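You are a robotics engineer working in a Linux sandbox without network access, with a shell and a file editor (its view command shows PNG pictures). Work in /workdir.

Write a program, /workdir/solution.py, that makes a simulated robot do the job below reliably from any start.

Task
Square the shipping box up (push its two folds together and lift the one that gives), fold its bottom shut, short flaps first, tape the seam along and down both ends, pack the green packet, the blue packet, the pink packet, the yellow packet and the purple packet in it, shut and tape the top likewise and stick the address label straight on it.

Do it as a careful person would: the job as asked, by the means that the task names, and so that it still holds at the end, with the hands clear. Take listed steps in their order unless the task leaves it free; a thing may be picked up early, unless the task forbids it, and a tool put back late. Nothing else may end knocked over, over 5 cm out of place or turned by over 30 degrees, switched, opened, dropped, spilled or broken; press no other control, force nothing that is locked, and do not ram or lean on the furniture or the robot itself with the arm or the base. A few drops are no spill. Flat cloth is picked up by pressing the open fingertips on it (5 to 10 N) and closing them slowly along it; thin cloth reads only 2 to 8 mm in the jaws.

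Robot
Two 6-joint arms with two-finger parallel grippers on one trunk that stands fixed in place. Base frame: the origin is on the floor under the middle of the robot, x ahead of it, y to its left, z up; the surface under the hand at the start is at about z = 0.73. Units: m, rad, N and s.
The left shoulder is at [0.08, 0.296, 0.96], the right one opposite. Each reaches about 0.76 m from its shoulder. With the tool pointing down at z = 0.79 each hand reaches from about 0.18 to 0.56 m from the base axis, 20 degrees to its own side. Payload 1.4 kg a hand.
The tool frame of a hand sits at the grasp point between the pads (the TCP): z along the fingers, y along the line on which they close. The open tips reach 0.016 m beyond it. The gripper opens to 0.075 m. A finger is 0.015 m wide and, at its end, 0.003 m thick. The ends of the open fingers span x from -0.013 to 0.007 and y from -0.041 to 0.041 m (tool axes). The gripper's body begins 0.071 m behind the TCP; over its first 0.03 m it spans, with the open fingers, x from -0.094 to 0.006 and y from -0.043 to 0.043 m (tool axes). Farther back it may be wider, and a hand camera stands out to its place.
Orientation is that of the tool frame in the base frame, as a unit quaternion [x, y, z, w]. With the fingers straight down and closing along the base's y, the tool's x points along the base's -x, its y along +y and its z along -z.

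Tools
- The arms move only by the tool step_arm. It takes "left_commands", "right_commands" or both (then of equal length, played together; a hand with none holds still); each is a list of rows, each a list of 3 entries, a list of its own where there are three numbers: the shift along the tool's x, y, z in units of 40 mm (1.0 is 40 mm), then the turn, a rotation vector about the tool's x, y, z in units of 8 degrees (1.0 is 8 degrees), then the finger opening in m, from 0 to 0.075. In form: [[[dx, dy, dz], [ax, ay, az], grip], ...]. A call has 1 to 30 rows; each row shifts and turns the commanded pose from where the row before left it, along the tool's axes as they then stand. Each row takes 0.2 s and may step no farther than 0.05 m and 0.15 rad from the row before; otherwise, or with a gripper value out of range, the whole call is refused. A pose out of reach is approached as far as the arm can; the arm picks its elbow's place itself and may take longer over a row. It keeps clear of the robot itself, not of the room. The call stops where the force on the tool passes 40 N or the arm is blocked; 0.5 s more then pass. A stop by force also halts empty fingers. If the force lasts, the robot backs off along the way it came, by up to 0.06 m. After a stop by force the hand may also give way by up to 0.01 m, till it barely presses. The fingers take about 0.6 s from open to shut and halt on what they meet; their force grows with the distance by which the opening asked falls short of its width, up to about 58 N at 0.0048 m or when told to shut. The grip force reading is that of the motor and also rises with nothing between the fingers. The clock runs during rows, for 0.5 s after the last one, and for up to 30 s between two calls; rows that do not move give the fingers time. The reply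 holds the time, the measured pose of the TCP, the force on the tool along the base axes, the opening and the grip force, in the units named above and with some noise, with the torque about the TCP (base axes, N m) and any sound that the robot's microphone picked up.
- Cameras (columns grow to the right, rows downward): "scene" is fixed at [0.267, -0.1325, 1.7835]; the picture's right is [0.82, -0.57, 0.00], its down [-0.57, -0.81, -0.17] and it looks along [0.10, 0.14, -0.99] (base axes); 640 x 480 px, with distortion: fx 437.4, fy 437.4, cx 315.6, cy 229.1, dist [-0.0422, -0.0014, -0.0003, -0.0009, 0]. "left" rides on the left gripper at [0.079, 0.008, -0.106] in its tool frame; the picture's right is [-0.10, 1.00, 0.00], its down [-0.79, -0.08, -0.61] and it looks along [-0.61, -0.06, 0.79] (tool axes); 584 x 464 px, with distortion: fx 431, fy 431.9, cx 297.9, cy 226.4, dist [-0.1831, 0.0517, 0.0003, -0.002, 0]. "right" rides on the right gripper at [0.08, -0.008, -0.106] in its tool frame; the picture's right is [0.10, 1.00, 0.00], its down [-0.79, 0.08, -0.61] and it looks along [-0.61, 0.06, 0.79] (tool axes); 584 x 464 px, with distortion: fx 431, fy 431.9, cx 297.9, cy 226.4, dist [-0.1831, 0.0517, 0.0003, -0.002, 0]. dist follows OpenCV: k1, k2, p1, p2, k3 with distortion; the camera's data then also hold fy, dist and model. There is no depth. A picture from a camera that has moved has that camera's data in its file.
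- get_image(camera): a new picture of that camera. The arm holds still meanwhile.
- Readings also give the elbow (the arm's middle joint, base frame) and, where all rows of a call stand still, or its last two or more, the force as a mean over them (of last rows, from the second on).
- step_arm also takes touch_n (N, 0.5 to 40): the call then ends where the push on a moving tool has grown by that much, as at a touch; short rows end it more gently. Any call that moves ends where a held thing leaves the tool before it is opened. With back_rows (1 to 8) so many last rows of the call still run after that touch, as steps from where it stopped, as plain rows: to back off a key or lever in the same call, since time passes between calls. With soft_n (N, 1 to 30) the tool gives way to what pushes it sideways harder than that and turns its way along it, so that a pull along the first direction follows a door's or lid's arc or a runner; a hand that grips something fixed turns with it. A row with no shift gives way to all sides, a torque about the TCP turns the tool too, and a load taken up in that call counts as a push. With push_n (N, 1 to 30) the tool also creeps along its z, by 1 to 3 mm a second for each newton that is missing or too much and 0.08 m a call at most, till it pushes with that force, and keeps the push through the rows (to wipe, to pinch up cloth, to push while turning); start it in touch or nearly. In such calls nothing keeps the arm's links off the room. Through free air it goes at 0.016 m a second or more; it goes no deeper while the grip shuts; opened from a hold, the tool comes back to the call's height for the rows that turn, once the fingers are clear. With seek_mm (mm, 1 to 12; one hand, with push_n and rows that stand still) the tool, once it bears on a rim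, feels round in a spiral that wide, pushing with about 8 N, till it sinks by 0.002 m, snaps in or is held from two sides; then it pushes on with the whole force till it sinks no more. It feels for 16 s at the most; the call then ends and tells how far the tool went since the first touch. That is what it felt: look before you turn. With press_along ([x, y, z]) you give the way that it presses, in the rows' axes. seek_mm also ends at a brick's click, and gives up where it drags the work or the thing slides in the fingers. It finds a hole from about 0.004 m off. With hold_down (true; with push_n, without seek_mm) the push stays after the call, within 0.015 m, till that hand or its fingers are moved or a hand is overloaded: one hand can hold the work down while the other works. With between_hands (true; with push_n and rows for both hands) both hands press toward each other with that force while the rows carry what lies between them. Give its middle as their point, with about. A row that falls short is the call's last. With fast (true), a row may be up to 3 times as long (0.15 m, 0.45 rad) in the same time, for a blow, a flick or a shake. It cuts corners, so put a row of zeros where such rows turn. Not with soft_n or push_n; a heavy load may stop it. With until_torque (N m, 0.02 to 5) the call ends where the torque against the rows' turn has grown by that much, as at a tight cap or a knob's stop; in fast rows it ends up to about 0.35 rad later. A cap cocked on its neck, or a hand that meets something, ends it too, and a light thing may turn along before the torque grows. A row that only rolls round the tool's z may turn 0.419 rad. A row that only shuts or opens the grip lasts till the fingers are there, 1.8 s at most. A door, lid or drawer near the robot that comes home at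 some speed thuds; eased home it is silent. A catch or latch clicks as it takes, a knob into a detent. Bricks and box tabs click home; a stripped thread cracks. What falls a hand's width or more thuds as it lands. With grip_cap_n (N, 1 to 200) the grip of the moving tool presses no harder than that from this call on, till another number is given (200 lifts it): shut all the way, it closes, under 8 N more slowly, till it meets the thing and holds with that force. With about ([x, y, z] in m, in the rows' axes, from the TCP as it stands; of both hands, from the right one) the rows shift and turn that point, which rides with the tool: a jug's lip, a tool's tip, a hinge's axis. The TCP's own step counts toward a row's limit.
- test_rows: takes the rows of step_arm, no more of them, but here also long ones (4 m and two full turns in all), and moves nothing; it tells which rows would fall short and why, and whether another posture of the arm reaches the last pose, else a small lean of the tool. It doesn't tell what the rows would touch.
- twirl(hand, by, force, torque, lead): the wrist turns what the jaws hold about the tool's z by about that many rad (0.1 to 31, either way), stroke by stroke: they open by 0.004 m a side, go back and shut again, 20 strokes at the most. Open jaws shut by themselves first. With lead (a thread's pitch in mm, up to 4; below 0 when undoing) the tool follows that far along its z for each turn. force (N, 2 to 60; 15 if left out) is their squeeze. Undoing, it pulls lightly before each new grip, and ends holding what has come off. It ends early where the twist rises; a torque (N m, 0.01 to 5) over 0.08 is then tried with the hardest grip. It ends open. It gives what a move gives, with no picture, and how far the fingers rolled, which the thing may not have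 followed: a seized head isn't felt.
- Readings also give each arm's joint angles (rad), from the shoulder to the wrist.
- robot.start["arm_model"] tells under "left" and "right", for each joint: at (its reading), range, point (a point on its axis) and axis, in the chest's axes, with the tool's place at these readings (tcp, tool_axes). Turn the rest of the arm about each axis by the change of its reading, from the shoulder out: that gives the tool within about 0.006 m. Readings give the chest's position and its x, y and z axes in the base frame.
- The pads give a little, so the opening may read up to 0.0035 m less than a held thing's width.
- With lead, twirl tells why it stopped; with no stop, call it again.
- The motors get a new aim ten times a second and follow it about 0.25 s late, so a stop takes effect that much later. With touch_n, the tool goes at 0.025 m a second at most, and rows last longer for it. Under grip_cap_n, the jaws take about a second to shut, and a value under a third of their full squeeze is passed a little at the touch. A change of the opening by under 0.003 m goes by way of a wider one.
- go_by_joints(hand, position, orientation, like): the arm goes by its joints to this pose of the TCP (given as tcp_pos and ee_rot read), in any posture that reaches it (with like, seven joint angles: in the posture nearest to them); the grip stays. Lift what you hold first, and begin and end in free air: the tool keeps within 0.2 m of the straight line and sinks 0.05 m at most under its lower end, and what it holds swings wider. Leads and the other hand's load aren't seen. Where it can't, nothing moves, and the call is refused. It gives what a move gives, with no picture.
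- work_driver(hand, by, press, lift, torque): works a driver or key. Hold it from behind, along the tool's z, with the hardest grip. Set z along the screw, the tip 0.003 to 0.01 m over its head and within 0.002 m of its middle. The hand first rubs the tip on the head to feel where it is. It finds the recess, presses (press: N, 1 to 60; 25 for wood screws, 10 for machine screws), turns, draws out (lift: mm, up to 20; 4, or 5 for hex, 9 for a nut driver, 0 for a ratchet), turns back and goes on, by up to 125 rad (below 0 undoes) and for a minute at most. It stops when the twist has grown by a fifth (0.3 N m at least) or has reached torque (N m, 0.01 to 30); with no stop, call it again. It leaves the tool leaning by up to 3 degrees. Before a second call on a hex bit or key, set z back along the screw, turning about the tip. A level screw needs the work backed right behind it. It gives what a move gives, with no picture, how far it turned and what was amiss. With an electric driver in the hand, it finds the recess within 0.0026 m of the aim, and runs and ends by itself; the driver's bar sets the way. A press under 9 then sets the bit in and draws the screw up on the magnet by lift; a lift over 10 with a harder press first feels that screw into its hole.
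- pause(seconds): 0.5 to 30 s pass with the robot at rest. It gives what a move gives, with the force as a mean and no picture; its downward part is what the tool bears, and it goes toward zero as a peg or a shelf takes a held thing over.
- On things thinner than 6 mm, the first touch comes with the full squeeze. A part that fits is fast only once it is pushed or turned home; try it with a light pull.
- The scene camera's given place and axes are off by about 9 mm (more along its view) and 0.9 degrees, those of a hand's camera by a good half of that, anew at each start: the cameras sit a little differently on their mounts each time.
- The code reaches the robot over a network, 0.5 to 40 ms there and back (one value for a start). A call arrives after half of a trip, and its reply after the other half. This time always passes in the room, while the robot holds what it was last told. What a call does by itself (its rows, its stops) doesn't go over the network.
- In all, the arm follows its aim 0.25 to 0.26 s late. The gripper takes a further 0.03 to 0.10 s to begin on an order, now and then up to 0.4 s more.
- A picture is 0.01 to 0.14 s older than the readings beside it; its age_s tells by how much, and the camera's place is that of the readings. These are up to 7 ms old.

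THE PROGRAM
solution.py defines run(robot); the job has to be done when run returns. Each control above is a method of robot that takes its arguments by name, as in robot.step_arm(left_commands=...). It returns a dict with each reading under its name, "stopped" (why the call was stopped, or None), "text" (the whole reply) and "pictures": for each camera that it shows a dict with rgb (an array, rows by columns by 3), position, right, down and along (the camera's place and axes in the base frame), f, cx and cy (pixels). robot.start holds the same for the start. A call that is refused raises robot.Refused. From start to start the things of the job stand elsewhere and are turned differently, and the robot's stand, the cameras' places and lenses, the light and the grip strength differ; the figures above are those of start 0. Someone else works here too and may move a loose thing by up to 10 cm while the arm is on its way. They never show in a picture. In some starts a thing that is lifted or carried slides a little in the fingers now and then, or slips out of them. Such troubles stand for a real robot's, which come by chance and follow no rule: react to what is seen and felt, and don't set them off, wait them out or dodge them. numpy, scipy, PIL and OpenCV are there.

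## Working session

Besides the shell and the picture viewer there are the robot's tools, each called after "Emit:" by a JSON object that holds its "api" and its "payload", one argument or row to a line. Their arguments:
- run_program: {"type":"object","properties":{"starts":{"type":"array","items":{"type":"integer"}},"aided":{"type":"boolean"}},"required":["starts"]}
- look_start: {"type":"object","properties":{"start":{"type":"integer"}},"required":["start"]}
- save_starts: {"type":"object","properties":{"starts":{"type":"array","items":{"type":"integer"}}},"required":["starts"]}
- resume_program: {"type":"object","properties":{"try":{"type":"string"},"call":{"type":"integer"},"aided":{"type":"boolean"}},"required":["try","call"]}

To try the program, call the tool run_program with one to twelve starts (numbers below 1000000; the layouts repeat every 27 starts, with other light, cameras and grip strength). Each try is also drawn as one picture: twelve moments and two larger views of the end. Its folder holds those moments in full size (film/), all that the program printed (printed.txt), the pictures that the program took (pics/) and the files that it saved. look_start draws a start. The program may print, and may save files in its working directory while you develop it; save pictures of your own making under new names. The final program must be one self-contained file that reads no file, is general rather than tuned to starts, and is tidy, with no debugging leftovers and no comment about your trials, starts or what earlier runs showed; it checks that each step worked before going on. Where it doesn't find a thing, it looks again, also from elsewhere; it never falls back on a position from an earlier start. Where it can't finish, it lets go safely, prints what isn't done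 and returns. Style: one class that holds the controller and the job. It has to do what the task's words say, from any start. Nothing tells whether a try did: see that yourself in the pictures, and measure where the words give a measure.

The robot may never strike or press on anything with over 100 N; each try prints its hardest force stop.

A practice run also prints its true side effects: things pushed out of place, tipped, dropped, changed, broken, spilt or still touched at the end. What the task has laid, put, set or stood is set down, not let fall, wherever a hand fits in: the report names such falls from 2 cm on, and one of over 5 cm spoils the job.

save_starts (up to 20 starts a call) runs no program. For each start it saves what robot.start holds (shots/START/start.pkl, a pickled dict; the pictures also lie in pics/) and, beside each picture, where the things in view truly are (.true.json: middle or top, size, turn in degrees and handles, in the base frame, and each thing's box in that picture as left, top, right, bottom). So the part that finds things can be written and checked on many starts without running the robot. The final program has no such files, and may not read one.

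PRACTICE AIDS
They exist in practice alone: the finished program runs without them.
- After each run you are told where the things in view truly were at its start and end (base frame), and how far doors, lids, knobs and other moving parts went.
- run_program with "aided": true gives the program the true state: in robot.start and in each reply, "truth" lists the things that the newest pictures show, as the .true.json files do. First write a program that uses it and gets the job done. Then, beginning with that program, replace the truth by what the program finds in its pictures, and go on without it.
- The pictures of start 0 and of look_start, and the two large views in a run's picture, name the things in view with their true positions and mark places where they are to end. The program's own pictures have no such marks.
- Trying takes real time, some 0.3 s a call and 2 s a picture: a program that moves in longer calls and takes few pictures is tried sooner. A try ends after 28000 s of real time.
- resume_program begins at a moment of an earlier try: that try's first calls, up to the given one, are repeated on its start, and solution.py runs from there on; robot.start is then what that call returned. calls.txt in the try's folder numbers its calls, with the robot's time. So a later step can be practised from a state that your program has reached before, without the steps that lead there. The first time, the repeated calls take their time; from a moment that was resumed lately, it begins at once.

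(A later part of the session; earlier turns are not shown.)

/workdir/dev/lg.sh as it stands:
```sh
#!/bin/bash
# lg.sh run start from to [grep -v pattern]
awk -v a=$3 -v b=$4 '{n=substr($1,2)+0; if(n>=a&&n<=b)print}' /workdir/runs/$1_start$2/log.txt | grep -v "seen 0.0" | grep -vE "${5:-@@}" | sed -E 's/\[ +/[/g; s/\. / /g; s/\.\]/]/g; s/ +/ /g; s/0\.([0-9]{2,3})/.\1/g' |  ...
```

View /workdir/v/m.png

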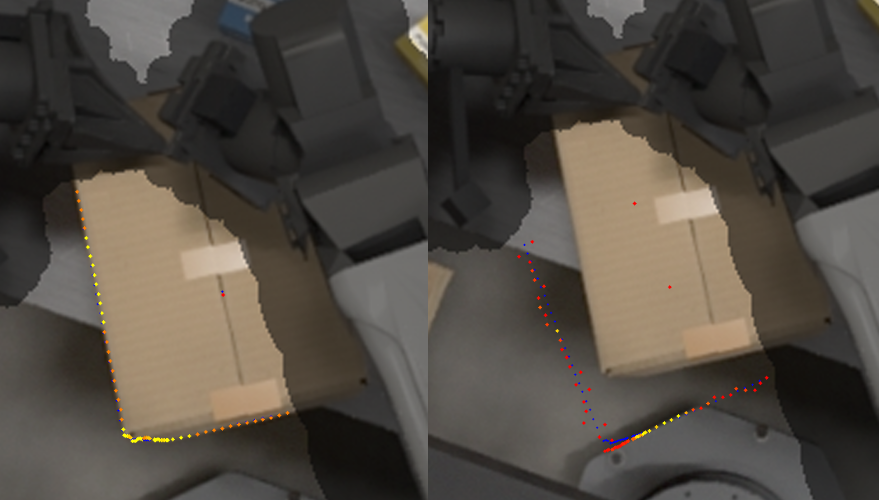

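```bash
cd /workdir; grep -n "fold_long\|STEP\|SETBACK" runs/056_start24/log.txt | cut -c1-60 | head -20; n=$(grep -m1 "APPROACH fold_long" runs/056_start24/log.txt | sed 's/#\([0-9]*\).*/\1/'); W=250 dev/lg.sh 056 24 $n $((n+9)) "see (gun|label|pink|blue|green|yellow|purple)"; for s in 0 3 5 10 13 17 20 22; do grep -A4 "  fold_long" runs/056_start$s/log.txt | grep -m3 -E "fold_long|T box|bend" | cut -c1-210; done
```

```text
1:#0 STEP 0 finding the things t=0 cpu=0
39:#58 STEP 1 squaring the box t=72 cpu=22
158:#125 STEP 2 sealing the bottom t=251 cpu=59
200:#144 APPROACH fold_long box right 0.82 [ 0.08 54.   44.2
205:#148   fold_long 358.2 |l [0.404 0.15  0.976] e[ 9. -9. 
209:#149   fold_long 360.4 |l [0.415 0.146 0.925] e[ 4.  3. 
213:#150   fold_long 363.5 |r [0.401 0.062 0.889] e[  2. -34
220:#156 SETBACK the box isn't in sight aim_tape < aim_tape 
231:#162 SETBACK in recover no free way for the right arm
238:#165 SETBACK in recover no free way for the right arm
258:#177 SETBACK the left arm can't get there travel < trave
278:#190 SETBACK the left arm can't get there travel < trave
298:#203 SETBACK the left arm can't get there travel < trave
318:#216 SETBACK the left arm can't get there travel < trave
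327:#221 STEP 3 putting the gun back t=632 cpu=312
359:#242 STEP 4 clearing the hands t=664 cpu=322
#144 see box 1 .01 SURE merit 2.22 seen .83 off [-1 0 0] err [-1 -1 0] rot[-0 -0 0] skew 90/90
#144 see box 1 .01 no merit .93 seen .82 off [-36 -13 0] err [-10 60 0] rot[0 -0 54] skew 90/90
#144 see box 1 .01 no merit .84 seen .79 off [-32 -9 0] err [-19 27 0] rot[-0 -0 23] skew 90/90
#144 T box [.355 .075 .866] d[1 1 -0] rot[0 0 -0] skew 90 90 89 -0 0
#144 APPROACH fold_long box right .82 [.08 54 44.27 55 12.03] left .78 [127.14 -3.39 54.37 35.22 17.77 -7.85 39.33 -30 ]
#145 travel 351.1 |r [.481 .011 .991] e[-0 -0 0] 0.3d F[-0 -0 -1] g0.1/43 
#146 travel 353.3 |l [.349 .219 .993] e[0 -2 -4] 0.8d F[-2 2 3] g0.2/43 
#147 see box 1 .01 SURE merit 2.12 seen 1.00 off [0 0 0] err [-1 -1 0] rot[0 -0 0] skew 90/90
#148 fold_long 358.2 |l [.404 .15 .976] e[9 -9 -1] 2.4d F[0 0 0] g0.2/42 |r [.404 .095 .965] e[-35 19 -9] 6.6d F[-1 -1 1] g0.1/43 
#148 T box [.303 .133 .866] d[-51 59 -0] rot[-0 -0 6] skew 88 90 89 23 9
#148 bend left 52
#148 bend right 65
#149 fold_long 360.4 |l [.415 .146 .925] e[4 3 -5] 2.5d F[0 -0 -3] g0.2/43 |r [.41 .08 .899] e[-17 -14 -32] 7.0d F[-0 0 -1] g0.1/43 
#149 T box [.303 .134 .866] d[-50 60 -0] rot[-0 -0 7] skew 88 98 89 23 9
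#149 bend left 92
#149 bend right 114
#150 fold_long 363.5 |r [.401 .062 .889] e[2 -34 -41] 10.4d F[-2 2 -7] g54.4/0 
#150 T box [.302 .136 .866] d[-51 62 -0] rot[-0 -0 6] skew 88 97 89 23 20
#151 back_off 365.5 |l [.413 .161 .955] e[-0 1 -4] 0.9d F[-0 1 1] g0.2/43 
#151 T box [.301 .148 .867] d[-52 73 1] rot[-0 -2 9] skew 88 95 89 23 16
#152 travel 373.7 |l [.285 .145 1.08 ] e[1 -2 -1] 0.2d F[-0 -0 1] g0.2/44 
#153 travel 376.6 |l [.193 .07 1.022] e[1 -0 -2] 0.5d F[-4 1 1] g0.2/43 
#155   fold_long 360.2 |l [0.413 0.142 0.971] e[-0.  2. -7.] 1.3d F[ 2. -6. -1.] g0.1/45 |r [0.456 0.051 0.972] e[ 3. -5. -4.] 1.7d F[-5.  7. -2.] g0.0/44  
#155       T box [0.377 0.066 0.866] d[ 7.  3. -0.] rot[-0. -0. -1.] skew 89 93 88 51 47
#155     bend left 49
#184   fold_long 438.3 |l [0.424 0.143 0.973] e[ 3.  2. -3.] 1.3d F[ 2. -6. -2.] g0.0/39 |r [0.456 0.051 0.973] e[-2. -3. -2.] 0.8d F[-3.  7. -3.] g0.0/44  
#184       T box [0.374 0.071 0.866] d[ 1. 10. -0.] rot[-0. -0. -4.] skew 88 93 90 51 45
#184     bend left 48
#128   fold_long 308.6 |l [0.397 0.216 0.972] e[-2.  1. -5.] 0.8d F[ 4. -6. -2.] g0.0/40 |r [0.449 0.135 0.976] e[ 0. -0.  2.] 0.9d F[-5.  5. -3.] g0.0/41  
#128       T box [0.359 0.141 0.866] d[-5. 12. -0.] rot[ 0. -0. -1.] skew 92 91 89 56 38
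#128     bend left 47
#128   fold_long 307.5 |l [0.44  0.192 0.972] e[ 3.  6. -5.] 1.4d F[ 4. -7. -2.] g0.0/30 |r [0.485 0.1   0.973] e[ 2. -3. -2.] 0.7d F[-4.  7. -3.] g0.0/39  
#128       T box [0.4   0.111 0.866] d[ 4.  8. -0.] rot[ 0. -0.  1.] skew 90 90 87 54 42
#128     bend left 46
#242   fold_long 562.1 |l [0.403 0.224 0.971] e[ 1.  5. -5.] 1.8d F[ 2. -6. -0.] g0.0/40 |r [0.448 0.134 0.972] e[ 2. -1. -2.] 0.6d F[-4.  7. -3.] g0.0/44  
#242       T box [0.362 0.151 0.866] d[ 0. 10. -0.] rot[-0. -0. -1.] skew 88 90 88 54 41
#242     bend left 47
#131   fold_long 313.4 |l [0.414 0.145 0.971] e[ 1.  1. -4.] 1.1d F[ 2. -6. -2.] g0.1/42 |r [0.455 0.057 0.974] e[ 0.  1. -0.] 0.3d F[-4.  6. -3.] g0.1/44  
#131       T box [0.369 0.074 0.866] d[ 0. 10. -0.] rot[-0. -0. -2.] skew 91 91 89 53 44
#131     bend left 48
#131   fold_long 316.6 |l [0.409 0.173 0.971] e[-3.  4. -7.] 1.8d F[ 4. -6. -1.] g0.0/38 |r [0.462 0.086 0.971] e[ 2. -4. -4.] 0.5d F[-5.  6. -3.] g0.3/40  
#131       T box [0.375 0.087 0.866] d[ 2.  2. -0.] rot[-0. -0.  1.] skew 90 91 89 51 47
#131     bend left 47
#128   fold_long 308.3 |l [0.433 0.214 0.974] e[ 2.  3. -3.] 0.9d F[ 3. -6. -2.] g0.2/38 |r [0.469 0.128 0.974] e[-2.  1. -1.] 0.4d F[-4.  6. -3.] g0.2/41  
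#128       T box [0.386 0.139 0.866] d[ 1.  8. -0.] rot[-0. -0. -1.] skew 90 92 87 52 47
#128     bend left 47
```

```bash
cd /workdir; for s in 0 3 5 13 17 22; do echo == $s; grep -E "APPROACH (grasp|drag)|in hand|STEP (6|7|8|9|10)" -B1 runs/056_start$s/log.txt | grep -E "APPROACH (grasp|drag)|T box.* (gr|bl|pi|ye|pu)\[|in hand" | sed -E 's/T box.*skew [0-9 -]+//; s/ +/ /g; s/\. / /g; s/\.\]/]/g; s/APPROACH//' | awk '{ if ($0 ~ /in hand/) {k=$2; if (k==last) {keep=$0; next} else {if (keep) print keep; keep=""; last=k; print}} else {if (keep) print keep; keep=""; last=""; print} }' | cut -c1-150; done 2>/dev/null | head -120
```

```text
== 0
#226  grasp green left 0.91 [25.53 1.81 0.18]
#233 green in hand [-0 -2 8] yaw 130 tilt 0
#236 green in hand [-0 3 5] yaw 78 tilt 22 gr[ 0 9 27] -0/22
#243 gr[ 3 52 15] 1/3
#243  grasp blue left 0.92 [26.41 0.24 -0.18]
#250 blue in hand [2 0 5] yaw -0 tilt 0
#253 blue in hand [-3 1 6] yaw -90 tilt 35 gr[ 4 53 15] 1/3 bl[ -3 -43 38] 14/35
#260 gr[ 4 60 15] -0/3 bl[ 6 -59 14] -0/3
#260  grasp pink left 0.88 [29.56 5.99 0.16]
#267 pink in hand [ 7 -1 6] yaw -54 tilt 0
#270 pink in hand [ 3 -2 5] yaw 68 tilt 32 gr[ 4 60 15] -0/3 bl[ 6 -59 14] -0/3 pi[-3 5 27] -8/32
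#275 gr[ 4 60 15] -0/3 bl[ 5 -59 14] -0/3 pi[-12 2 11] -4/3
#275  drag yellow left 1.00 [ -0 0 -83.59 -39.5 48.74 2.73]
#284 gr[ 4 60 15] -0/3 bl[ 5 -59 14] -0/3 pi[-12 2 11] -4/3
#284  grasp yellow left 1.00 [0 0 0]
#291 yellow in hand [-2 -0 7] yaw 74 tilt 0
#294 yellow in hand [-4 2 7] yaw -14 tilt 5 gr[ 4 60 15] -0/3 bl[ 5 -59 14] -0/3 pi[-12 2 11] -4/3 ye[-1 39 67] 89/5
#299 gr[ 4 60 15] -0/3 bl[ 5 -59 14] -0/3 pi[-12 2 11] -4/3 ye[-1 39 44] 89/3
#299  grasp purple right 0.86 [30.45 0.17 4.7 ]
#306 purple in hand [-6 -0 12] yaw -149 tilt 0
#309 purple in hand [-9 -1 11] yaw -13 tilt 6 gr[ 4 60 15] -0/3 bl[ 5 -59 14] -0/3 pi[-12 2 11] -4/3 ye[ 1 34 47] 89/19 pu[ 4 -37 64] 90/6
#394 label in hand [ -2 -24 43] yaw -58 tilt 0 la[ -6 40 110] -90/0
== 3
#258  grasp green left 0.93 [ 0.64 4.53 -4.92]
#265 green in hand [-1 0 13] yaw -83 tilt 1
#268 green in hand [ 1 0 12] yaw 84 tilt 5 gr[ 1 15 21] 5/5
#275 gr[ 3 48 16] 1/0
#275  grasp blue left 0.93 [-1.11 1.49 -6.1 ]
#282 blue in hand [ 2 1 12] yaw -91 tilt 0
#285 blue in hand [ 2 1 10] yaw -102 tilt 19 gr[ 3 48 16] 1/0 bl[ -3 -43 32] -1/19
#292 gr[ 2 60 16] 0/0 bl[ -5 -59 14] 0/3
#292  grasp pink left 0.88 [37.42 0.49 -0.14]
#299 pink in hand [10 -0 7] yaw 9 tilt 0
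#302 pink in hand [8 0 7] yaw -99 tilt 39 gr[ 3 60 16] 0/0 bl[ -5 -59 14] 0/3 pi[ 9 7 29] 2/39
#307 gr[ 2 60 16] -1/0 bl[ -5 -59 14] -1/3 pi[20 0 11] -4/4
#307  drag yellow left 1.00 [ -0 0 -96.57 -49.47 49.73 48.92]
#316 gr[ 2 60 16] -1/0 bl[ -5 -59 14] -1/3 pi[20 0 11] -4/4
#316  drag yellow left 0.96 [ -0.01 0 -128.29 -57.48 47.97 40.76]
#325 gr[ 2 60 16] -1/0 bl[ -5 -59 14] -1/3 pi[20 0 11] -4/4
#325  drag yellow right 0.99 [ 0 -0 -48.71 65.88 20.7 45.37]
#334 gr[ 2 60 16] -1/0 bl[ -5 -59 14] -1/3 pi[20 0 11] -4/4
#334  grasp yellow left 0.87 [42.75 -0.25 -0.34]
#341 yellow in hand [-1 -2 6] yaw -37 tilt 0
#344 yellow in hand [-4 4 7] yaw -7 tilt 44 gr[ 2 60 16] -1/0 bl[ -5 -59 14] -1/3 pi[20 0 11] -4/4 ye[ 3 43 68] -86/44
#349 gr[ 2 60 16] -1/0 bl[ -5 -59 14] -1/3 pi[20 0 11] -4/4 ye[ 2 48 46] 89/0
#349  grasp purple right 0.87 [33.42 0.36 -2.45]
#356 purple in hand [ 0 0 12] yaw -110 tilt 0
#360 purple in hand [ 1 2 13] yaw -6 tilt 40 gr[ 2 60 16] -1/0 bl[ -5 -59 14] -1/3 pi[20 0 11] -4/4 ye[ 2 48 46] 89/0 pu[ -6 -39 58] -85/40
#480 label in hand [ 5 -23 39] yaw -58 tilt 5 la[-12 35 113] 90/5
== 5
#238  grasp green left 1.00 [0 0 0]
#245 green in hand [ 5 2 15] yaw -92 tilt 1
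#248 green in hand [ 6 1 14] yaw -99 tilt 5 gr[ 1 20 28] 3/5
#255 gr[ 2 54 16] -2/0
#255  grasp blue left 1.00 [0 0 0]
#262 blue in hand [ 5 1 13] yaw -104 tilt 0
#265 blue in hand [ 3 0 12] yaw -102 tilt 25 gr[ 2 54 16] -2/0 bl[ -3 -38 29] 0/25
#272 gr[ 2 60 16] 0/0 bl[ -4 -59 15] 1/0
#272  grasp pink left 0.87 [ 2.09 9.1 -7.64]
#279 pink in hand [-7 0 10] yaw 33 tilt 5
#282 pink in hand [-8 -1 12] yaw 77 tilt 6 gr[ 2 60 16] 0/0 bl[ -4 -59 15] 1/0 pi[ 3 6 24] -1/6
#287 gr[ 2 60 16] 1/0 bl[ -4 -59 15] 1/0 pi[ 2 1 10] -1/3
#287  grasp yellow left 0.90 [28.41 -0.48 1.72]
#294 yellow in hand [-1 0 12] yaw -37 tilt 0
#297 yellow in hand [ 1 2 20] yaw -16 tilt 27 gr[ 2 60 16] 1/0 bl[ -4 -59 15] 1/0 pi[ 2 1 10] -1/3 ye[-3 45 55] 86/27
#302 gr[ 2 60 16] 1/0 bl[ -4 -59 15] 1/0 pi[ 2 1 10] -1/3 ye[-5 48 46] -89/0
#302  grasp purple right 0.67 [41.86 17.68 12 ]
#309 purple in hand [-2 0 14] yaw 54 tilt 1
#315 purple in hand [-4 -0 18] yaw 63 tilt 5 gr[ 2 60 16] 1/0 bl[ -4 -59 15] 1/0 pi[ 2 1 10] -1/3 ye[-5 48 46] -89/0
#318 gr[ 2 60 16] 2/0 bl[ -4 -59 15] 2/0 pi[ 2 1 10] -0/3 ye[-5 48 46] -88/0
#318  grasp purple right 0.81 [45.95 10.46 -0.05]
#327 gr[ 2 60 16] 2/0 bl[ -4 -59 15] 2/0 pi[ 2 1 10] -0/3 ye[-5 48 46] -88/0
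#327  grasp purple right 0.77 [45.79 1.96 8.74]
#334 purple in hand [-1 1 11] yaw 64 tilt 1
#337 purple in hand [-1 -1 11] yaw 154 tilt 49 gr[ 3 60 16] 2/0 bl[ -3 -59 15] 2/0 pi[ 3 2 10] -0/3 ye[-5 47 46] -88/0 pu[ -3 -40 59] 77/49
#455 label in hand [ 3 -24 43] yaw -61 tilt 2 la[ -4 38 112] 89/2
== 13
#316  grasp green left 0.92 [ 0.77 -2.4 6.89]
#323 green in hand [-1 -1 14] yaw -89 tilt 1
#333 green in hand [-270 -275 29] yaw -97 tilt 0 gr[ 1 14 16] 3/0
#527 gr[-1 14 16] 4/0
== 17
#203  grasp green left 0.89 [31.25 1.11 -0.82]
#210 green in hand [ 1 0 11] yaw 18 tilt 1
#213 green in hand [-0 1 10] yaw -102 tilt 26 gr[-9 12 33] 0/26
#220 gr[-4 52 15] 1/3
#220  drag blue left 1.00 [ 0 -0 59.48 -10.31 33.9 10.51]
#229 gr[-4 52 15] 1/3
#229  drag blue left 1.00 [ 0 -0 27.75 -61.49 52.66 8.29]
#238 gr[-4 52 15] 1/3
#238  grasp blue right 0.86 [46.13 0.67 -0.04]
#245 blue in hand [12 -0 8] yaw -112 tilt 2
#248 blue in hand [10 1 7] yaw -120 tilt 47 gr[-4 53 15] 1/3 bl[-19 -35 42] -18/47
#255 gr[-2 60 15] -1/3 bl[-48 -47 15] -18/0
#255  grasp pink left 0.79 [47.13 6.82 3.47]
#262 pink in hand [ 2 -5 7] yaw -75 tilt 1
#265 pink in hand [3 1 8] yaw -98 tilt 43 gr[-2 60 15] -1/3 bl[-48 -47 15] -18/0 pi[ 0 6 30] 3/43
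#270 gr[-3 60 15] -1/3 bl[-48 -47 15] -18/0 pi[11 1 11] -4/4
#270  drag yellow left 0.94 [ 0.01 -0 -104.63 -27.96 47.47 28.91]
#294 gr[-3 60 15] -1/3 bl[-48 -47 15] -18/0 pi[12 1 11] -4/4
#294  grasp yellow right 0.81 [ 43.22 -10.49 -0.96]
#320  grasp yellow right 0.77 [ 40.42 -18 -1.57]
#346  grasp yellow right 0.72 [ 46.36 -17.44 -5.49]
#386 gr[-3 61 15] -1/3 bl[-48 -47 15] -18/0 pi[12 1 11] -4/4
#386  grasp yellow right 0.82 [ 39.03 -12.46 0.21]
#448  grasp yellow right 0.69 [ 42.54 -14.27 -10.76]
#475 gr[-3 60 15] -1/3 bl[-48 -47 15] -18/0 pi[12 1 11] -4/4
== 22
#199  grasp green left 0.64 [51.31 18 12 ]
#206 green in hand [ 2 -2 15] yaw -63 tilt 1
#209 green in hand [10 -0 16] yaw -101 tilt 25 gr[12 11 28] 0/25
#216 gr[18 47 15] -8/3
#216  drag blue left 1.00 [ 0 0 36.18 -40.11 51.23 47.24]
#225 gr[18 47 15] -8/3
#225  drag blue left 1.00 [ 0 0 -79.96 -24.1 63.21 13.39]
#234 gr[18 47 15] -8/3
#234  grasp blue left 0.93 [-0.12 -0.18 6.42]
#241 blue in hand [-1 -0 10] yaw -102 tilt 0
#244 blue in hand [-1 0 10] yaw -102 tilt 18 gr[18 47 15] -8/3 bl[ 0 -41 32] -0/18
```

```bash
cd /workdir; grep -E "pop_open|SETBACK|APPROACH|STEP" runs/056_start13/log.txt | sed -n 2,48p | sed -E 's/ +/ /g; s/\. / /g; s/\.\]/]/g; s/0\././g' | cut -c1-215; grep -E "APPROACH slide_flat" -B1 runs/056_start13/log.txt | grep "T box" | cut -c1-90
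```

```text
#58 STEP 1 squaring the box t=72 cpu=20
#59 APPROACH take_gun gun left 1.00 [ 20 .48 0 -30 ]
#76 APPROACH slide_flat box left 1.00 [-.03 -.04 15 0 0 ] right 1.00 [-.03 -.28 15 20 0 ]
#86 APPROACH take_gun gun left 1.00 [ 3.04 .44 0 -26.53]
#103 APPROACH slide_flat box left 1.00 [-.03 -.04 15 0 0 ] right 1.00 [-.03 -.28 15 20 0 ]
#113 APPROACH open_box box left 1.50 right .80 
#117 pop_open 201.9 |l [.383 .488 .745] e[-3 1 -0] .1d F[ 0 -1 -3] g.2/40 |r [.377 .035 .745] e[-12 -5 1] 2.0d F[ 2 2 -5] g.0/41 
#118 pop_open 204.2 |l [.383 .479 .746] e[-2 1 1] .7d F[ 0 -6 -2] g.2/40 |r [.387 .052 .754] e[-1 3 3] .6d F[ 0 5 -1] g.0/41 
#119 pop_open 205.6 |l [.386 .477 .773] e[ 1 -1 -2] .6d F[ 0 -6 1] g.2/40 |r [.386 .052 .773] e[-3 3 -4] .3d F[-1 4 3] g.0/40 
#120 pop_open 207.2 |l [.389 .483 .774] e[ 3 5 -1] 1.5d F[ 0 -12 2] g.2/40 |r [.384 .046 .769] e[-4 -3 -7] 1.8d F[-1 10 4] g.0/41 stopped in row 3 (right hand): the arm was blocked; the commanded pose is now the mea
#120 SETBACK stopped in row 3 (right hand): the arm was blocked; the commanded pose is now the measured one heed_stop < send < move < move_both < pop_open < open_box < square < stand_on_top
#128 APPROACH open_box box left 1.50 right .79 
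#132 pop_open 235.7 |l [.386 .49 .745] e[-1 1 -1] .3d F[ 0 -0 -3] g.0/43 |r [.374 .035 .745] e[-9 -6 1] 2.0d F[ 2 3 -6] g.0/43 
#133 pop_open 238.1 |l [.386 .479 .745] e[-1 -0 1] .3d F[ 0 -5 -1] g.0/43 |r [.384 .052 .754] e[1 2 4] .4d F[ 1 6 -1] g.0/43 
#134 pop_open 239.4 |l [.387 .477 .773] e[ 0 -2 -1] .5d F[-0 -6 1] g.0/43 |r [.383 .051 .776] e[-0 1 -1] .1d F[-0 6 1] g.0/43 
#135 pop_open 241.1 |l [.39 .483 .772] e[ 3 4 -3] 1.7d F[ -0 -12 3] g.0/43 |r [.381 .046 .771] e[-2 -4 -5] 1.7d F[-0 12 2] g.0/43 stopped in row 3 (right hand): the arm was blocked; the commanded pose is now the mea
#135 SETBACK stopped in row 3 (right hand): the arm was blocked; the commanded pose is now the measured one heed_stop < send < move < move_both < pop_open < open_box < square < stand_on_top
#143 APPROACH slide_flat box left 1.00 [-.03 -.04 15 0 0 ] right 1.00 [-.03 -.28 15 20 0 ]
#153 APPROACH slide_flat box left 1.00 [-.03 -.04 15 0 0 ] right 1.00 [-.03 -.28 15 20 0 ]
#163 APPROACH open_box box left 1.50 right .77 
#167 pop_open 324.4 |l [.409 .424 .744] e[-1 -1 -1] .2d F[-0 -0 -2] g.0/43 |r [ .341 -.026 .745] e[-8 -7 0] 1.6d F[ 3 6 -10] g.0/43 
#168 pop_open 326.8 |l [.408 .415 .746] e[-1 -0 2] .5d F[-1 -5 -1] g.0/43 |r [ .349 -.008 .75 ] e[-1 2 0] .3d F[ 1 5 -0] g.0/43 
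#169 pop_open 328.1 |l [.411 .413 .773] e[ 2 -2 -1] .5d F[-1 -6 1] g.0/43 |r [ .352 -.009 .776] e[ 2 1 -1] .5d F[-0 5 3] g.0/43 
#170 pop_open 329.5 |l [.412 .412 .777] e[ 3 -3 3] .6d F[ -2 -11 0] g.0/43 |r [ .352 -.007 .778] e[3 3 2] .8d F[ 0 10 2] g.0/42 
#171 pop_open 335.1 |l [.408 .406 .799] e[ 2 14 -6] 4.2d F[ -1 -13 3] g.0/44 |r [ .342 -.028 .799] e[ -7 -21 -17] 5.9d F[ 1 13 3] g.0/43 stopped in row 22 (right hand): the arm was blocked; the commanded pose is now
#171 SETBACK stopped in row 22 (right hand): the arm was blocked; the commanded pose is now the measured one heed_stop < send < move < move_both < pop_open < open_box < square < stand_on_top
#179 APPROACH open_box box left 1.50 right 1.03 
#183 pop_open 361.7 |l [.398 .409 .745] e[-1 -0 -1] .2d F[-0 -0 -2] g.0/43 |r [ .329 -.04 .745] e[-9 -7 0] 2.0d F[ 4 6 -11] g.2/43 
#184 pop_open 364.1 |l [.397 .392 .745] e[-1 -8 1] 1.5d F[-1 -3 1] g.0/43 |r [ .336 -.031 .748] e[-3 -6 -3] 1.9d F[ 3 9 -5] g.2/43 
#185 pop_open 365.4 |l [.403 .395 .774] e[ 4 -5 -1] 1.2d F[-2 -5 2] g.0/43 |r [ .341 -.026 .776] e[ 2 -1 -0] .5d F[0 7 0] g.2/42 
#186 pop_open 366.6 |l [.402 .394 .776] e[ 4 -7 2] 1.3d F[ -2 -10 1] g.0/43 |r [ .342 -.025 .776] e[ 2 -1 0] .4d F[ 1 12 0] g.2/44 
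#187 pop_open 371.6 |l [.397 .386 .802] e[ 1 6 -4] 1.4d F[ -2 -13 0] g.0/43 |r [ .333 -.032 .803] e[ -7 -13 -13] 3.7d F[ 1 11 2] g.2/43 
#188 pop_open 373.9 |l [.4 .412 .748] e[1 1 1] .1d F[-0 -0 -0] g.0/43 |r [ .335 -.038 .751] e[-3 -2 -2] .6d F[ 0 0 -0] g.2/43 
#189 pop_open 375.1 |l [.4 .413 .782] e[ 1 1 -1] .2d F[-0 0 1] g.0/43 |r [ .34 -.036 .784] e[2 0 2] .3d F[ 1 1 -1] g.2/43 
#190 APPROACH slide_flat box left 1.00 [-.03 -.04 15 0 0 ] right 1.00 [-.03 -.28 15 20 0 ]
#200 APPROACH open_box box left 1.50 right .85 
#204 pop_open 411.5 |l [.414 .423 .744] e[-5 -1 -1] .6d F[ 0 -0 -2] g.0/43 |r [ .34 -.025 .745] e[-8 -6 1] 1.8d F[ 2 4 -7] g.2/43 
#205 pop_open 414.3 |l [.415 .415 .745] e[-3 1 1] .8d F[-1 -6 -2] g.0/43 |r [ .352 -.007 .755] e[2 2 3] .6d F[ 1 6 -2] g.2/43 
#206 pop_open 415.7 |l [.42 .413 .774] e[ 2 -2 -1] .3d F[-1 -6 1] g.0/43 |r [ .351 -.009 .778] e[1 1 0] .5d F[0 6 1] g.2/43 
#207 pop_open 416.8 |l [.42 .411 .775] e[ 2 -4 1] .7d F[ -2 -11 1] g.0/43 |r [ .352 -.007 .78 ] e[2 2 3] .7d F[ 1 11 2] g.2/43 
#208 pop_open 421.8 |l [.41 .399 .806] e[-4 7 1] 1.3d F[ -1 -13 -1] g.0/44 |r [.36 .005 .831] e[10 11 15] 4.4d F[ 0 9 -0] g.2/43 
#212 APPROACH carry_box box right 1.00 [85.1 7.15 3.31] left 1.00 [10.11 -42 -41.36]
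#219 STEP 2 sealing the bottom t=460 cpu=111
#220 APPROACH fold_short box right 1.00 [169.67 1.29 56.49 51.24 2.51 -1.73 6.07 -4.89] left 1.00 [168.53 2.01 40 42.07 19.99 -2.44 -4.12 -14.12]
#230 APPROACH steer box right 1.00 [ -.03 -52.46]
#238 APPROACH fold_long box right .84 [ .08 5.71 46.05 74.6 11.43] left .79 [12.27 -27.62 4.58 59.98 36.22 -45 15.44 .2 ]
#249 APPROACH take_gun gun left 1.50 
#76       T box [0.411 0.191 0.735] d[ 1.  0. -1.] rot[ 1. -0. -0.] skew 2 0 0 0 0
#103       T box [0.387 0.195 0.735] d[ 0.  0. -1.] rot[ 1. -0. -0.] skew 2 0 0 0 0
#143       T box [0.388 0.265 0.737] d[1. 1. 1.] rot[-0. -0. -0.] skew 2 0 -0 -0 0 gr[  92
#153       T box [0.381 0.251 0.737] d[1. 1. 1.] rot[-0. -0. -0.] skew 2 0 0 0 0 gr[ 108. 
#190       T box [0.376 0.184 0.737] d[1. 1. 0.] rot[ 0. -0.  0.] skew 2 0 0 -0 0 bl[  76.
```

```bash
cd /workdir; n=$(grep -m1 "doesn't get to its place" runs/056_start3/log.txt | sed 's/#\([0-9]*\).*/\1/'); grep -E "SPOT|APPROACH|SETBACK|STEP|T box" runs/056_start3/log.txt | awk -F'[# ]' -v n=$n '$2>n-48 && $2<n+12' | grep -E "SPOT|APPROACH|SETBACK|STEP" | cut -c1-170; grep -E "SPOT|APPROACH|SETBACK|STEP" runs/056_start22/log.txt | tail -12 | cut -c1-150; cat dev/ed.py; sed -n 1,200p dev/dry.py
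```

```text
#364 STEP 10 sealing the top t=888 cpu=229
#365 APPROACH fold_short box right 1.00 [173.73   7.7   65.31  41.22  22.41 -20.03   1.57  -1.35] left 1.00 [138.78  38.01  57.77  42.53  24.5   -6.11 -10.17  -8.09]
#372 SPOT bring_box 0.77 [ 0.412  0.101 29.646] room 0.99 {'right': 0.83, 'left': 0.77, 'hold': 0.96} 23.1s
#372 APPROACH steer box left 1.00 [-0.05 -7.17]
#381 SPOT bring_box 0.78 [ 0.412  0.12  30.624] room 1.02 {'right': 0.79, 'left': 0.78, 'hold': 0.9} 20.8s
#381 APPROACH steer box left 1.00 [0. 0.]
#389 SPOT bring_box 0.78 [ 0.412  0.12  30.624] room 1.02 {'right': 0.8, 'left': 0.78, 'hold': 0.9} 22.7s
#389 APPROACH steer box left 1.00 [0. 0.]
#397 SPOT bring_box 0.78 [ 0.412  0.12  30.624] room 1.02 {'right': 0.8, 'left': 0.78, 'hold': 0.98} 25.4s
#397 APPROACH steer box left 1.00 [0. 0.]
#405 SETBACK the box doesn't get to its place bring_box < seal
#410 SPOT bring_box 0.77 [ 0.425  0.08  32.   ] room 1.20 {'right': 0.77, 'left': 0.78, 'hold': 0.89} 19.1s
#410 APPROACH steer box left 1.00 [0. 0.]
#234 APPROACH grasp blue left 0.93 [-0.12 -0.18  6.42]
#250 SETBACK the blue packet isn't in the box pack
#254 SETBACK the blue packet is out of reach drag < fetch < pack
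#258 SETBACK the blue packet is out of reach drag < fetch < pack
#262 SETBACK the blue packet is out of reach drag < fetch < pack
#266 SETBACK the blue packet is out of reach drag < fetch < pack
#270 SETBACK the blue packet is out of reach drag < fetch < pack
#274 APPROACH drag blue right 0.48 [ -0.02  -0.    62.85 105.44  63.93  63.43]
#283 SETBACK the blue packet is out of reach drag < fetch < pack
#286 STEP 7 putting the gun back t=721 cpu=242
#287 APPROACH take_gun gun left 1.00 [20.]
#307 STEP 8 clearing the hands t=751 cpu=250
import glob
def sub(f,a,b,n=1):
    f=glob.glob('/workdir/src/%s*'%f)[0]; s=open(f).read(); assert s.count(a)>=1,(f,a); assert n is None or s.count(a)==n,(f,a,s.count(a)); open(f,'w').write(s.replace(a,b))
def cut(f,a,z,b):
    "replace from a up to (not including) z"
    f=glob.glob('/workdir/src/%s*'%f)[0]; s=open(f).read(); i=s.index(a); k=s.index(z,i+1) if z else len(s); open(f,'w').write(s[:i]+b+s[k:])
#!/usr/bin/env python3
"""dry.py [-v] layouts... : the whole job with an ideal fake robot and no perception; worlds from dev/worlds/N.pkl"""
import sys,os,pickle,glob,time
os.environ['OMP_NUM_THREADS']=os.environ['OPENBLAS_NUM_THREADS']='1'
import numpy as np
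exec(compile(''.join(open(f).read() for f in sorted(glob.glob('/workdir/src/*.py')))+open('/workdir/dev/harness.py').read(),'sol','exec'))
DRY=True; SEE='see=1' in sys.argv
class Fake:
    class Refused(Exception): pass
    def __init__(s,start): s.start=start; s.t=0
    def reply(s):
        d=DEV[0]; r=dict(s.start,text='',stopped=None,clock=s.t,heard='rip, rip, rip')
        for h in HANDS: r[h+'_joint angles']=list(np.insert(d.goal[h],2,0)); r[h+'_finger_gap']=max(d.grip[h],0.02*(d.holding[h] not in(None,'label')))
        return r
    def step_arm(s,**k):
        s.t+=0.5+0.2*max(len(k.get(h+'_commands',[])) for h in HANDS); return s.reply()
    def pause(s,seconds): s.t+=seconds; return s.reply()
    def get_image(s,camera):
        d=DEV[0]; v=dict(zip(('place','rot'),d.camera_pose(camera)),name=camera); img=np.full((480,640,3) if camera=='scene' else (464,584,3),150,np.uint8)
        items=[('box',b) for b in d.panels(d.box)]+[(n,b) for n,(c,R) in d.packed.items() for b in placed(SOLIDS[n],d.box.centre+d.box.rot@c,d.box.rot@R)]
        items+=[(n,b) for n,p in d.things.items() if n not in d.holding.values() and n not in GONE for b in placed(OUTLINES[n],*(MOVED.get(n) or p))]
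        faces=[]
        for n,(c,R,h) in items:
            col=np.array([240,240,240.]) if n=='label' else 130*np.exp(1.5*np.array([HUES[n][0],0,HUES[n][1]]))
            for ax in range(3):
                for sg in(1,-1):
                    P=c+(CORNERS[CORNERS[:,ax]==sg]*h)@R.T
                    if sg*R[:,ax]@(v['place']-P[0])>0: faces.append((P[:,2].max()+(n=='label')*0.002,P,col*(0.8+0.2*abs(R[2,ax]))))
        for _,P,col in sorted(faces,key=lambda f:f[0]):
            px=d.project(v,P)
            if (px!=-99).all(): cv2.fillConvexPoly(img,cv2.convexHull((px*8).astype(np.int32)),np.clip(col,0,255).tolist(),cv2.LINE_AA,3)
        return dict(pictures={camera:dict(rgb=img)},text='')
MOVED={}; GONE=set()
class Seeing(Dev):
    def mark(s,n): Dev.mark(s,'%d_%s'%(s.layout,n))
    def check(s,c,t):
        if not c and not any(w in t for w in('missed','roller','feeder')): raise Setback(t)
class Dry(Dev):
    def take_stock(s,name='box'): s.maybe=[]; s.park()
    def confirm(s,*a): pass
    def look(s,*a): pass
    def follow(s,*a): return 1,False
    def locate(s,*a): return Sighting(False,0,1,None)
    def mark(s,n): Dev.mark(s,'%d_%s'%(s.layout,n))
    def check(s,c,t):
        if not c and not any(w in t for w in('missed','roller')): raise Setback(t)
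def dry(i,first=1,seed=0):
    os.makedirs('/tmp/dry',exist_ok=True); os.chdir('/tmp/dry')
    start=pickle.load(open('/workdir/shots/0/start.pkl','rb')); f=Fake(start); d=(Seeing if SEE else Dry)(f); d.out=open('log%d.txt'%i,'w')
    W=pickle.load(open(f'/workdir/dev/worlds/{i}.pkl' if first==1 else f'ck_{i}_{first:02d}.pkl','rb'))
    d.__dict__.update({k:unplain(v) for k,v in W.items() if k in d.__dict__ and k not in d.SKIP}); d.layout=i; d.resumed=first; d.done=0; d.K=None; d.summary=[]; d.random=np.random.default_rng(seed)
    d.grey={n:np.float32([0,0,np.log(155)]) for n in d.lens}
    d.state=f.reply(); t=time.process_time()
    try: d.work()
    except KeyboardInterrupt: pass
    except Exception: print(traceback.format_exc())
    d.mark('end')
    bad=[l.strip() for l in open('log%d.txt'%i) if 'SETBACK' in l]
    print('%2d'%i,'step',d.done,'%.0fs cpu %.0f'%(f.t,time.process_time()-t),'low:',' '.join('%s=%.2f'%x for x in d.summary if x[1]<0.6),*bad,flush=True)
if __name__=='__main__':
    A=[a for a in sys.argv[1:] if '=' not in a]; O=dict(a.split('=') for a in sys.argv[1:] if '=' in a)
    STOP=int(O.get('stop',99)); TRIES=1
    import builtins; _p=builtins.print
    def print(*a,**k):
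        if not(a and isinstance(a[0],str) and a[0].startswith('The box is')): _p(*a,**k)
    for i in (map(int,A) if A else range(int(O.get('half',0)),27,2 if 'half' in O else 1)): dry(i,int(O.get('first',1)),int(O.get('seed',0)))
```

```bash
cd /workdir; W=170 dev/lg.sh 056 3 372 418 "see |travel" | sed 's/ gr\[.*//' | head -70
```

```text
#372 T box [.332 .094 .782] d[-1 3 0] rot[0 0 -0] skew 88 90 91 0 0
#372 SPOT bring_box .77 [.412 .101 29.646] room .99 {'right': .83, 'left': .77, 'hold': .96} 23.1s
#372 APPROACH steer box left 1.00 [-.05 -7.17]
#376 steer 952.1 |l [.255 .162 .912] e[3 1 -2] 0.6d F[0 -0 -1] g39.7/0 
#376 T box [.332 .094 .782] d[-80 -8 0] rot[0 -0 49] skew 88 90 91 0 0
#377 steer 953.6 |l [.257 .162 .912] e[4 1 -2] 0.5d F[-0 -0 -1] g2.6/58 
#377 T box [.332 .094 .782] d[-80 -8 0] rot[0 -0 49] skew 88 90 91 0 0
#378 steer 956.5 |l [.408 .213 .913] e[2 7 -0] 1.2d F[0 -1 -0] g2.6/58 
#378 T box [.405 .114 .782] d[-7 12 0] rot[0 -0 0] skew 88 90 91 1 0
#379 steer 958.3 |l [.408 .213 .913] e[2 7 -0] 1.3d F[0 -1 -0] g39.8/0 
#379 T box [.405 .114 .782] d[-7 12 0] rot[-0 -0 0] skew 88 90 91 1 0
#380 steer 959.4 |l [.406 .209 .959] e[-0 3 0] 0.2d F[0 -0 0] g39.8/0 
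#380 T box [.405 .114 .782] d[-7 12 0] rot[-0 -0 0] skew 88 90 91 1 0
#381 T box [.405 .114 .782] d[-1 -1 -0] rot[0 -0 -0] skew 88 90 91 1 0
#381 SPOT bring_box .78 [.412 .12 3.624] room 1.02 {'right': .79, 'left': .78, 'hold': 0.9} 20.8s
#381 APPROACH steer box left 1.00 [0 0]
#384 steer 985.0 |l [.364 .19 .912] e[2 0 -2] 0.2d F[-0 -0 -1] g39.8/0 
#384 T box [.405 .114 .782] d[-8 -6 0] rot[-0 0 -1] skew 88 90 91 1 0
#385 steer 986.8 |l [.364 .189 .909] e[2 -1 -5] 0.4d F[-0 0 1] g2.5/58 
#385 T box [.405 .114 .782] d[-8 -6 0] rot[-0 0 -1] skew 88 90 91 -0 0
#386 steer 988.3 |l [.368 .195 .91 ] e[-0 0 -4] 1.0d F[0 0 1] g2.5/58 
#386 T box [.406 .117 .783] d[-7 -3 1] rot[-0 0 -2] skew 88 90 91 -0 0
#387 steer 990.0 |l [.368 .194 .91 ] e[0 -0 -4] 1.0d F[0 0 2] g39.5/0 
#387 T box [.406 .118 .782] d[-6 -2 0] rot[0 -0 -2] skew 88 90 91 -0 0
#388 steer 991.1 |l [.368 .195 .959] e[0 1 0] 0.5d F[0 -0 1] g39.5/0 
#388 T box [.406 .118 .782] d[-6 -2 0] rot[0 -0 -2] skew 88 90 91 -0 0
#389 T box [.406 .118 .782] d[1 -0 0] rot[0 -0 -0] skew 88 90 91 -0 0
#389 SPOT bring_box .78 [.412 .12 3.624] room 1.02 {'right': 0.8, 'left': .78, 'hold': 0.9} 22.7s
#389 APPROACH steer box left 1.00 [0 0]
#392 steer 1018.4 |l [.364 .194 .914] e[1 0 0] 0.2d F[-0 -0 -2] g39.5/0 
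#392 T box [.406 .118 .782] d[-6 -2 0] rot[0 -0 -2] skew 88 90 91 -0 0
#393 steer 1020.1 |l [.364 .193 .914] e[1 -1 -0] 0.5d F[-0 -0 -2] g2.5/58 
#393 T box [.406 .118 .782] d[-7 -2 0] rot[-0 -0 -2] skew 88 90 91 -1 0
#394 steer 1021.7 |l [.367 .194 .915] e[-1 -0 1] 1.0d F[0 -0 -1] g2.5/58 
#394 T box [.407 .118 .783] d[-6 -2 1] rot[-0 0 -2] skew 88 90 91 -0 0
#395 steer 1023.0 |l [.37 .196 .916] e[2 1 2] 0.6d F[0 -0 -2] g39.5/0 
#395 T box [.407 .118 .782] d[-6 -2 0] rot[0 0 -2] skew 88 90 91 -0 0
#396 steer 1024.1 |l [.369 .195 .959] e[1 1 0] 0.6d F[-0 0 -0] g39.5/0 
#396 T box [.407 .118 .782] d[-6 -2 0] rot[0 -0 -2] skew 88 90 91 -0 0
#397 T box [.407 .118 .782] d[1 -0 0] rot[0 -0 -0] skew 88 90 91 -0 0
#397 SPOT bring_box .78 [.412 .12 3.624] room 1.02 {'right': 0.8, 'left': .78, 'hold': .98} 25.4s
#397 APPROACH steer box left 1.00 [0 0]
#400 steer 1054.1 |l [.362 .194 .913] e[-0 -0 -1] 0.5d F[-0 0 -1] g39.5/0 
#400 T box [.407 .118 .782] d[-6 -2 0] rot[0 -0 -2] skew 88 90 91 -0 0
#401 steer 1055.6 |l [.363 .193 .913] e[0 -1 -1] 0.8d F[-0 0 -1] g2.6/58 
#401 T box [.406 .118 .782] d[-6 -2 0] rot[-0 -0 -2] skew 88 90 91 -1 0
#402 steer 1057.1 |l [.366 .194 .913] e[-1 0 -1] 0.7d F[0 0 -0] g2.6/58 
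#402 T box [.409 .12 .783] d[-4 0 1] rot[-0 0 -1] skew 88 89 91 -0 0
#403 steer 1059.3 |l [.367 .194 .913] e[-1 -0 -1] 1.0d F[0 -0 0] g39.4/0 
#403 T box [.409 .121 .782] d[-4 1 0] rot[0 -0 -2] skew 88 89 91 -0 0
#404 steer 1060.4 |l [.369 .195 .961] e[1 1 3] 0.3d F[0 -0 -1] g39.4/0 
#404 T box [.409 .121 .782] d[-4 1 0] rot[0 -0 -2] skew 88 89 91 -0 0
#405 T box [.409 .121 .782] d[0 -1 0] rot[0 -0 -0] skew 88 89 91 -0 0
#405 SETBACK the box doesn't get to its place bring_box < seal
#405 RECOVER True False
#406 recover 1062.9 |l [.37 .196 .965] e[1 0 4] 0.4d F[0 -0 -2] g47.1/0 |r [.268 -.404 1.081] e[1 -1 3] 0.3d F[0 -0 -0] g20.0/0 
#406 T box [.409 .121 .782] d[0 -1 0] rot[0 -0 -0] skew 88 89 91 -0 0
#407 back_off 1064.3 |l [.368 .197 1 ] e[-0 1 1] 0.3d F[-0 -0 -1] g47.1/0 
#407 T box [.409 .121 .782] d[0 -1 0] rot[0 -0 -0] skew 88 89 91 -0 0
#410 T box [.409 .121 .782] d[3 1 0] rot[0 -0 -0] skew 88 89 91 -0 0
#410 SPOT bring_box .77 [.425 .08 32 ] room 1.20 {'right': .77, 'left': .78, 'hold': .89} 19.1s
#410 APPROACH steer box left 1.00 [0 0]
#413 steer 1091.0 |l [.368 .199 .913] e[2 2 -1] 0.4d F[-0 -0 -1] g39.7/0 
#413 T box [.409 .121 .782] d[-16 41 0] rot[0 -0 -3] skew 88 89 91 -0 0
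#414 steer 1092.6 |l [.368 .199 .911] e[2 1 -3] 0.4d F[-0 0 -1] g2.5/58 
#414 T box [.408 .121 .782] d[-17 41 0] rot[-0 -0 -3] skew 88 89 91 -1 0
#415 steer 1094.1 |l [.38 .161 .912] e[-2 5 -2] 1.0d F[0 -1 -1] g2.5/58 
#415 T box [.423 .091 .783] d[-2 11 1] rot[0 0 -0] skew 88 89 91 1 0
#416 steer 1096.0 |l [.38 .163 .912] e[-2 6 -2] 1.2d F[-0 -1 -1] g39.4/0 
#416 T box [.423 .091 .782] d[-2 11 0] rot[-0 -0 -0] skew 88 89 91 1 0
```

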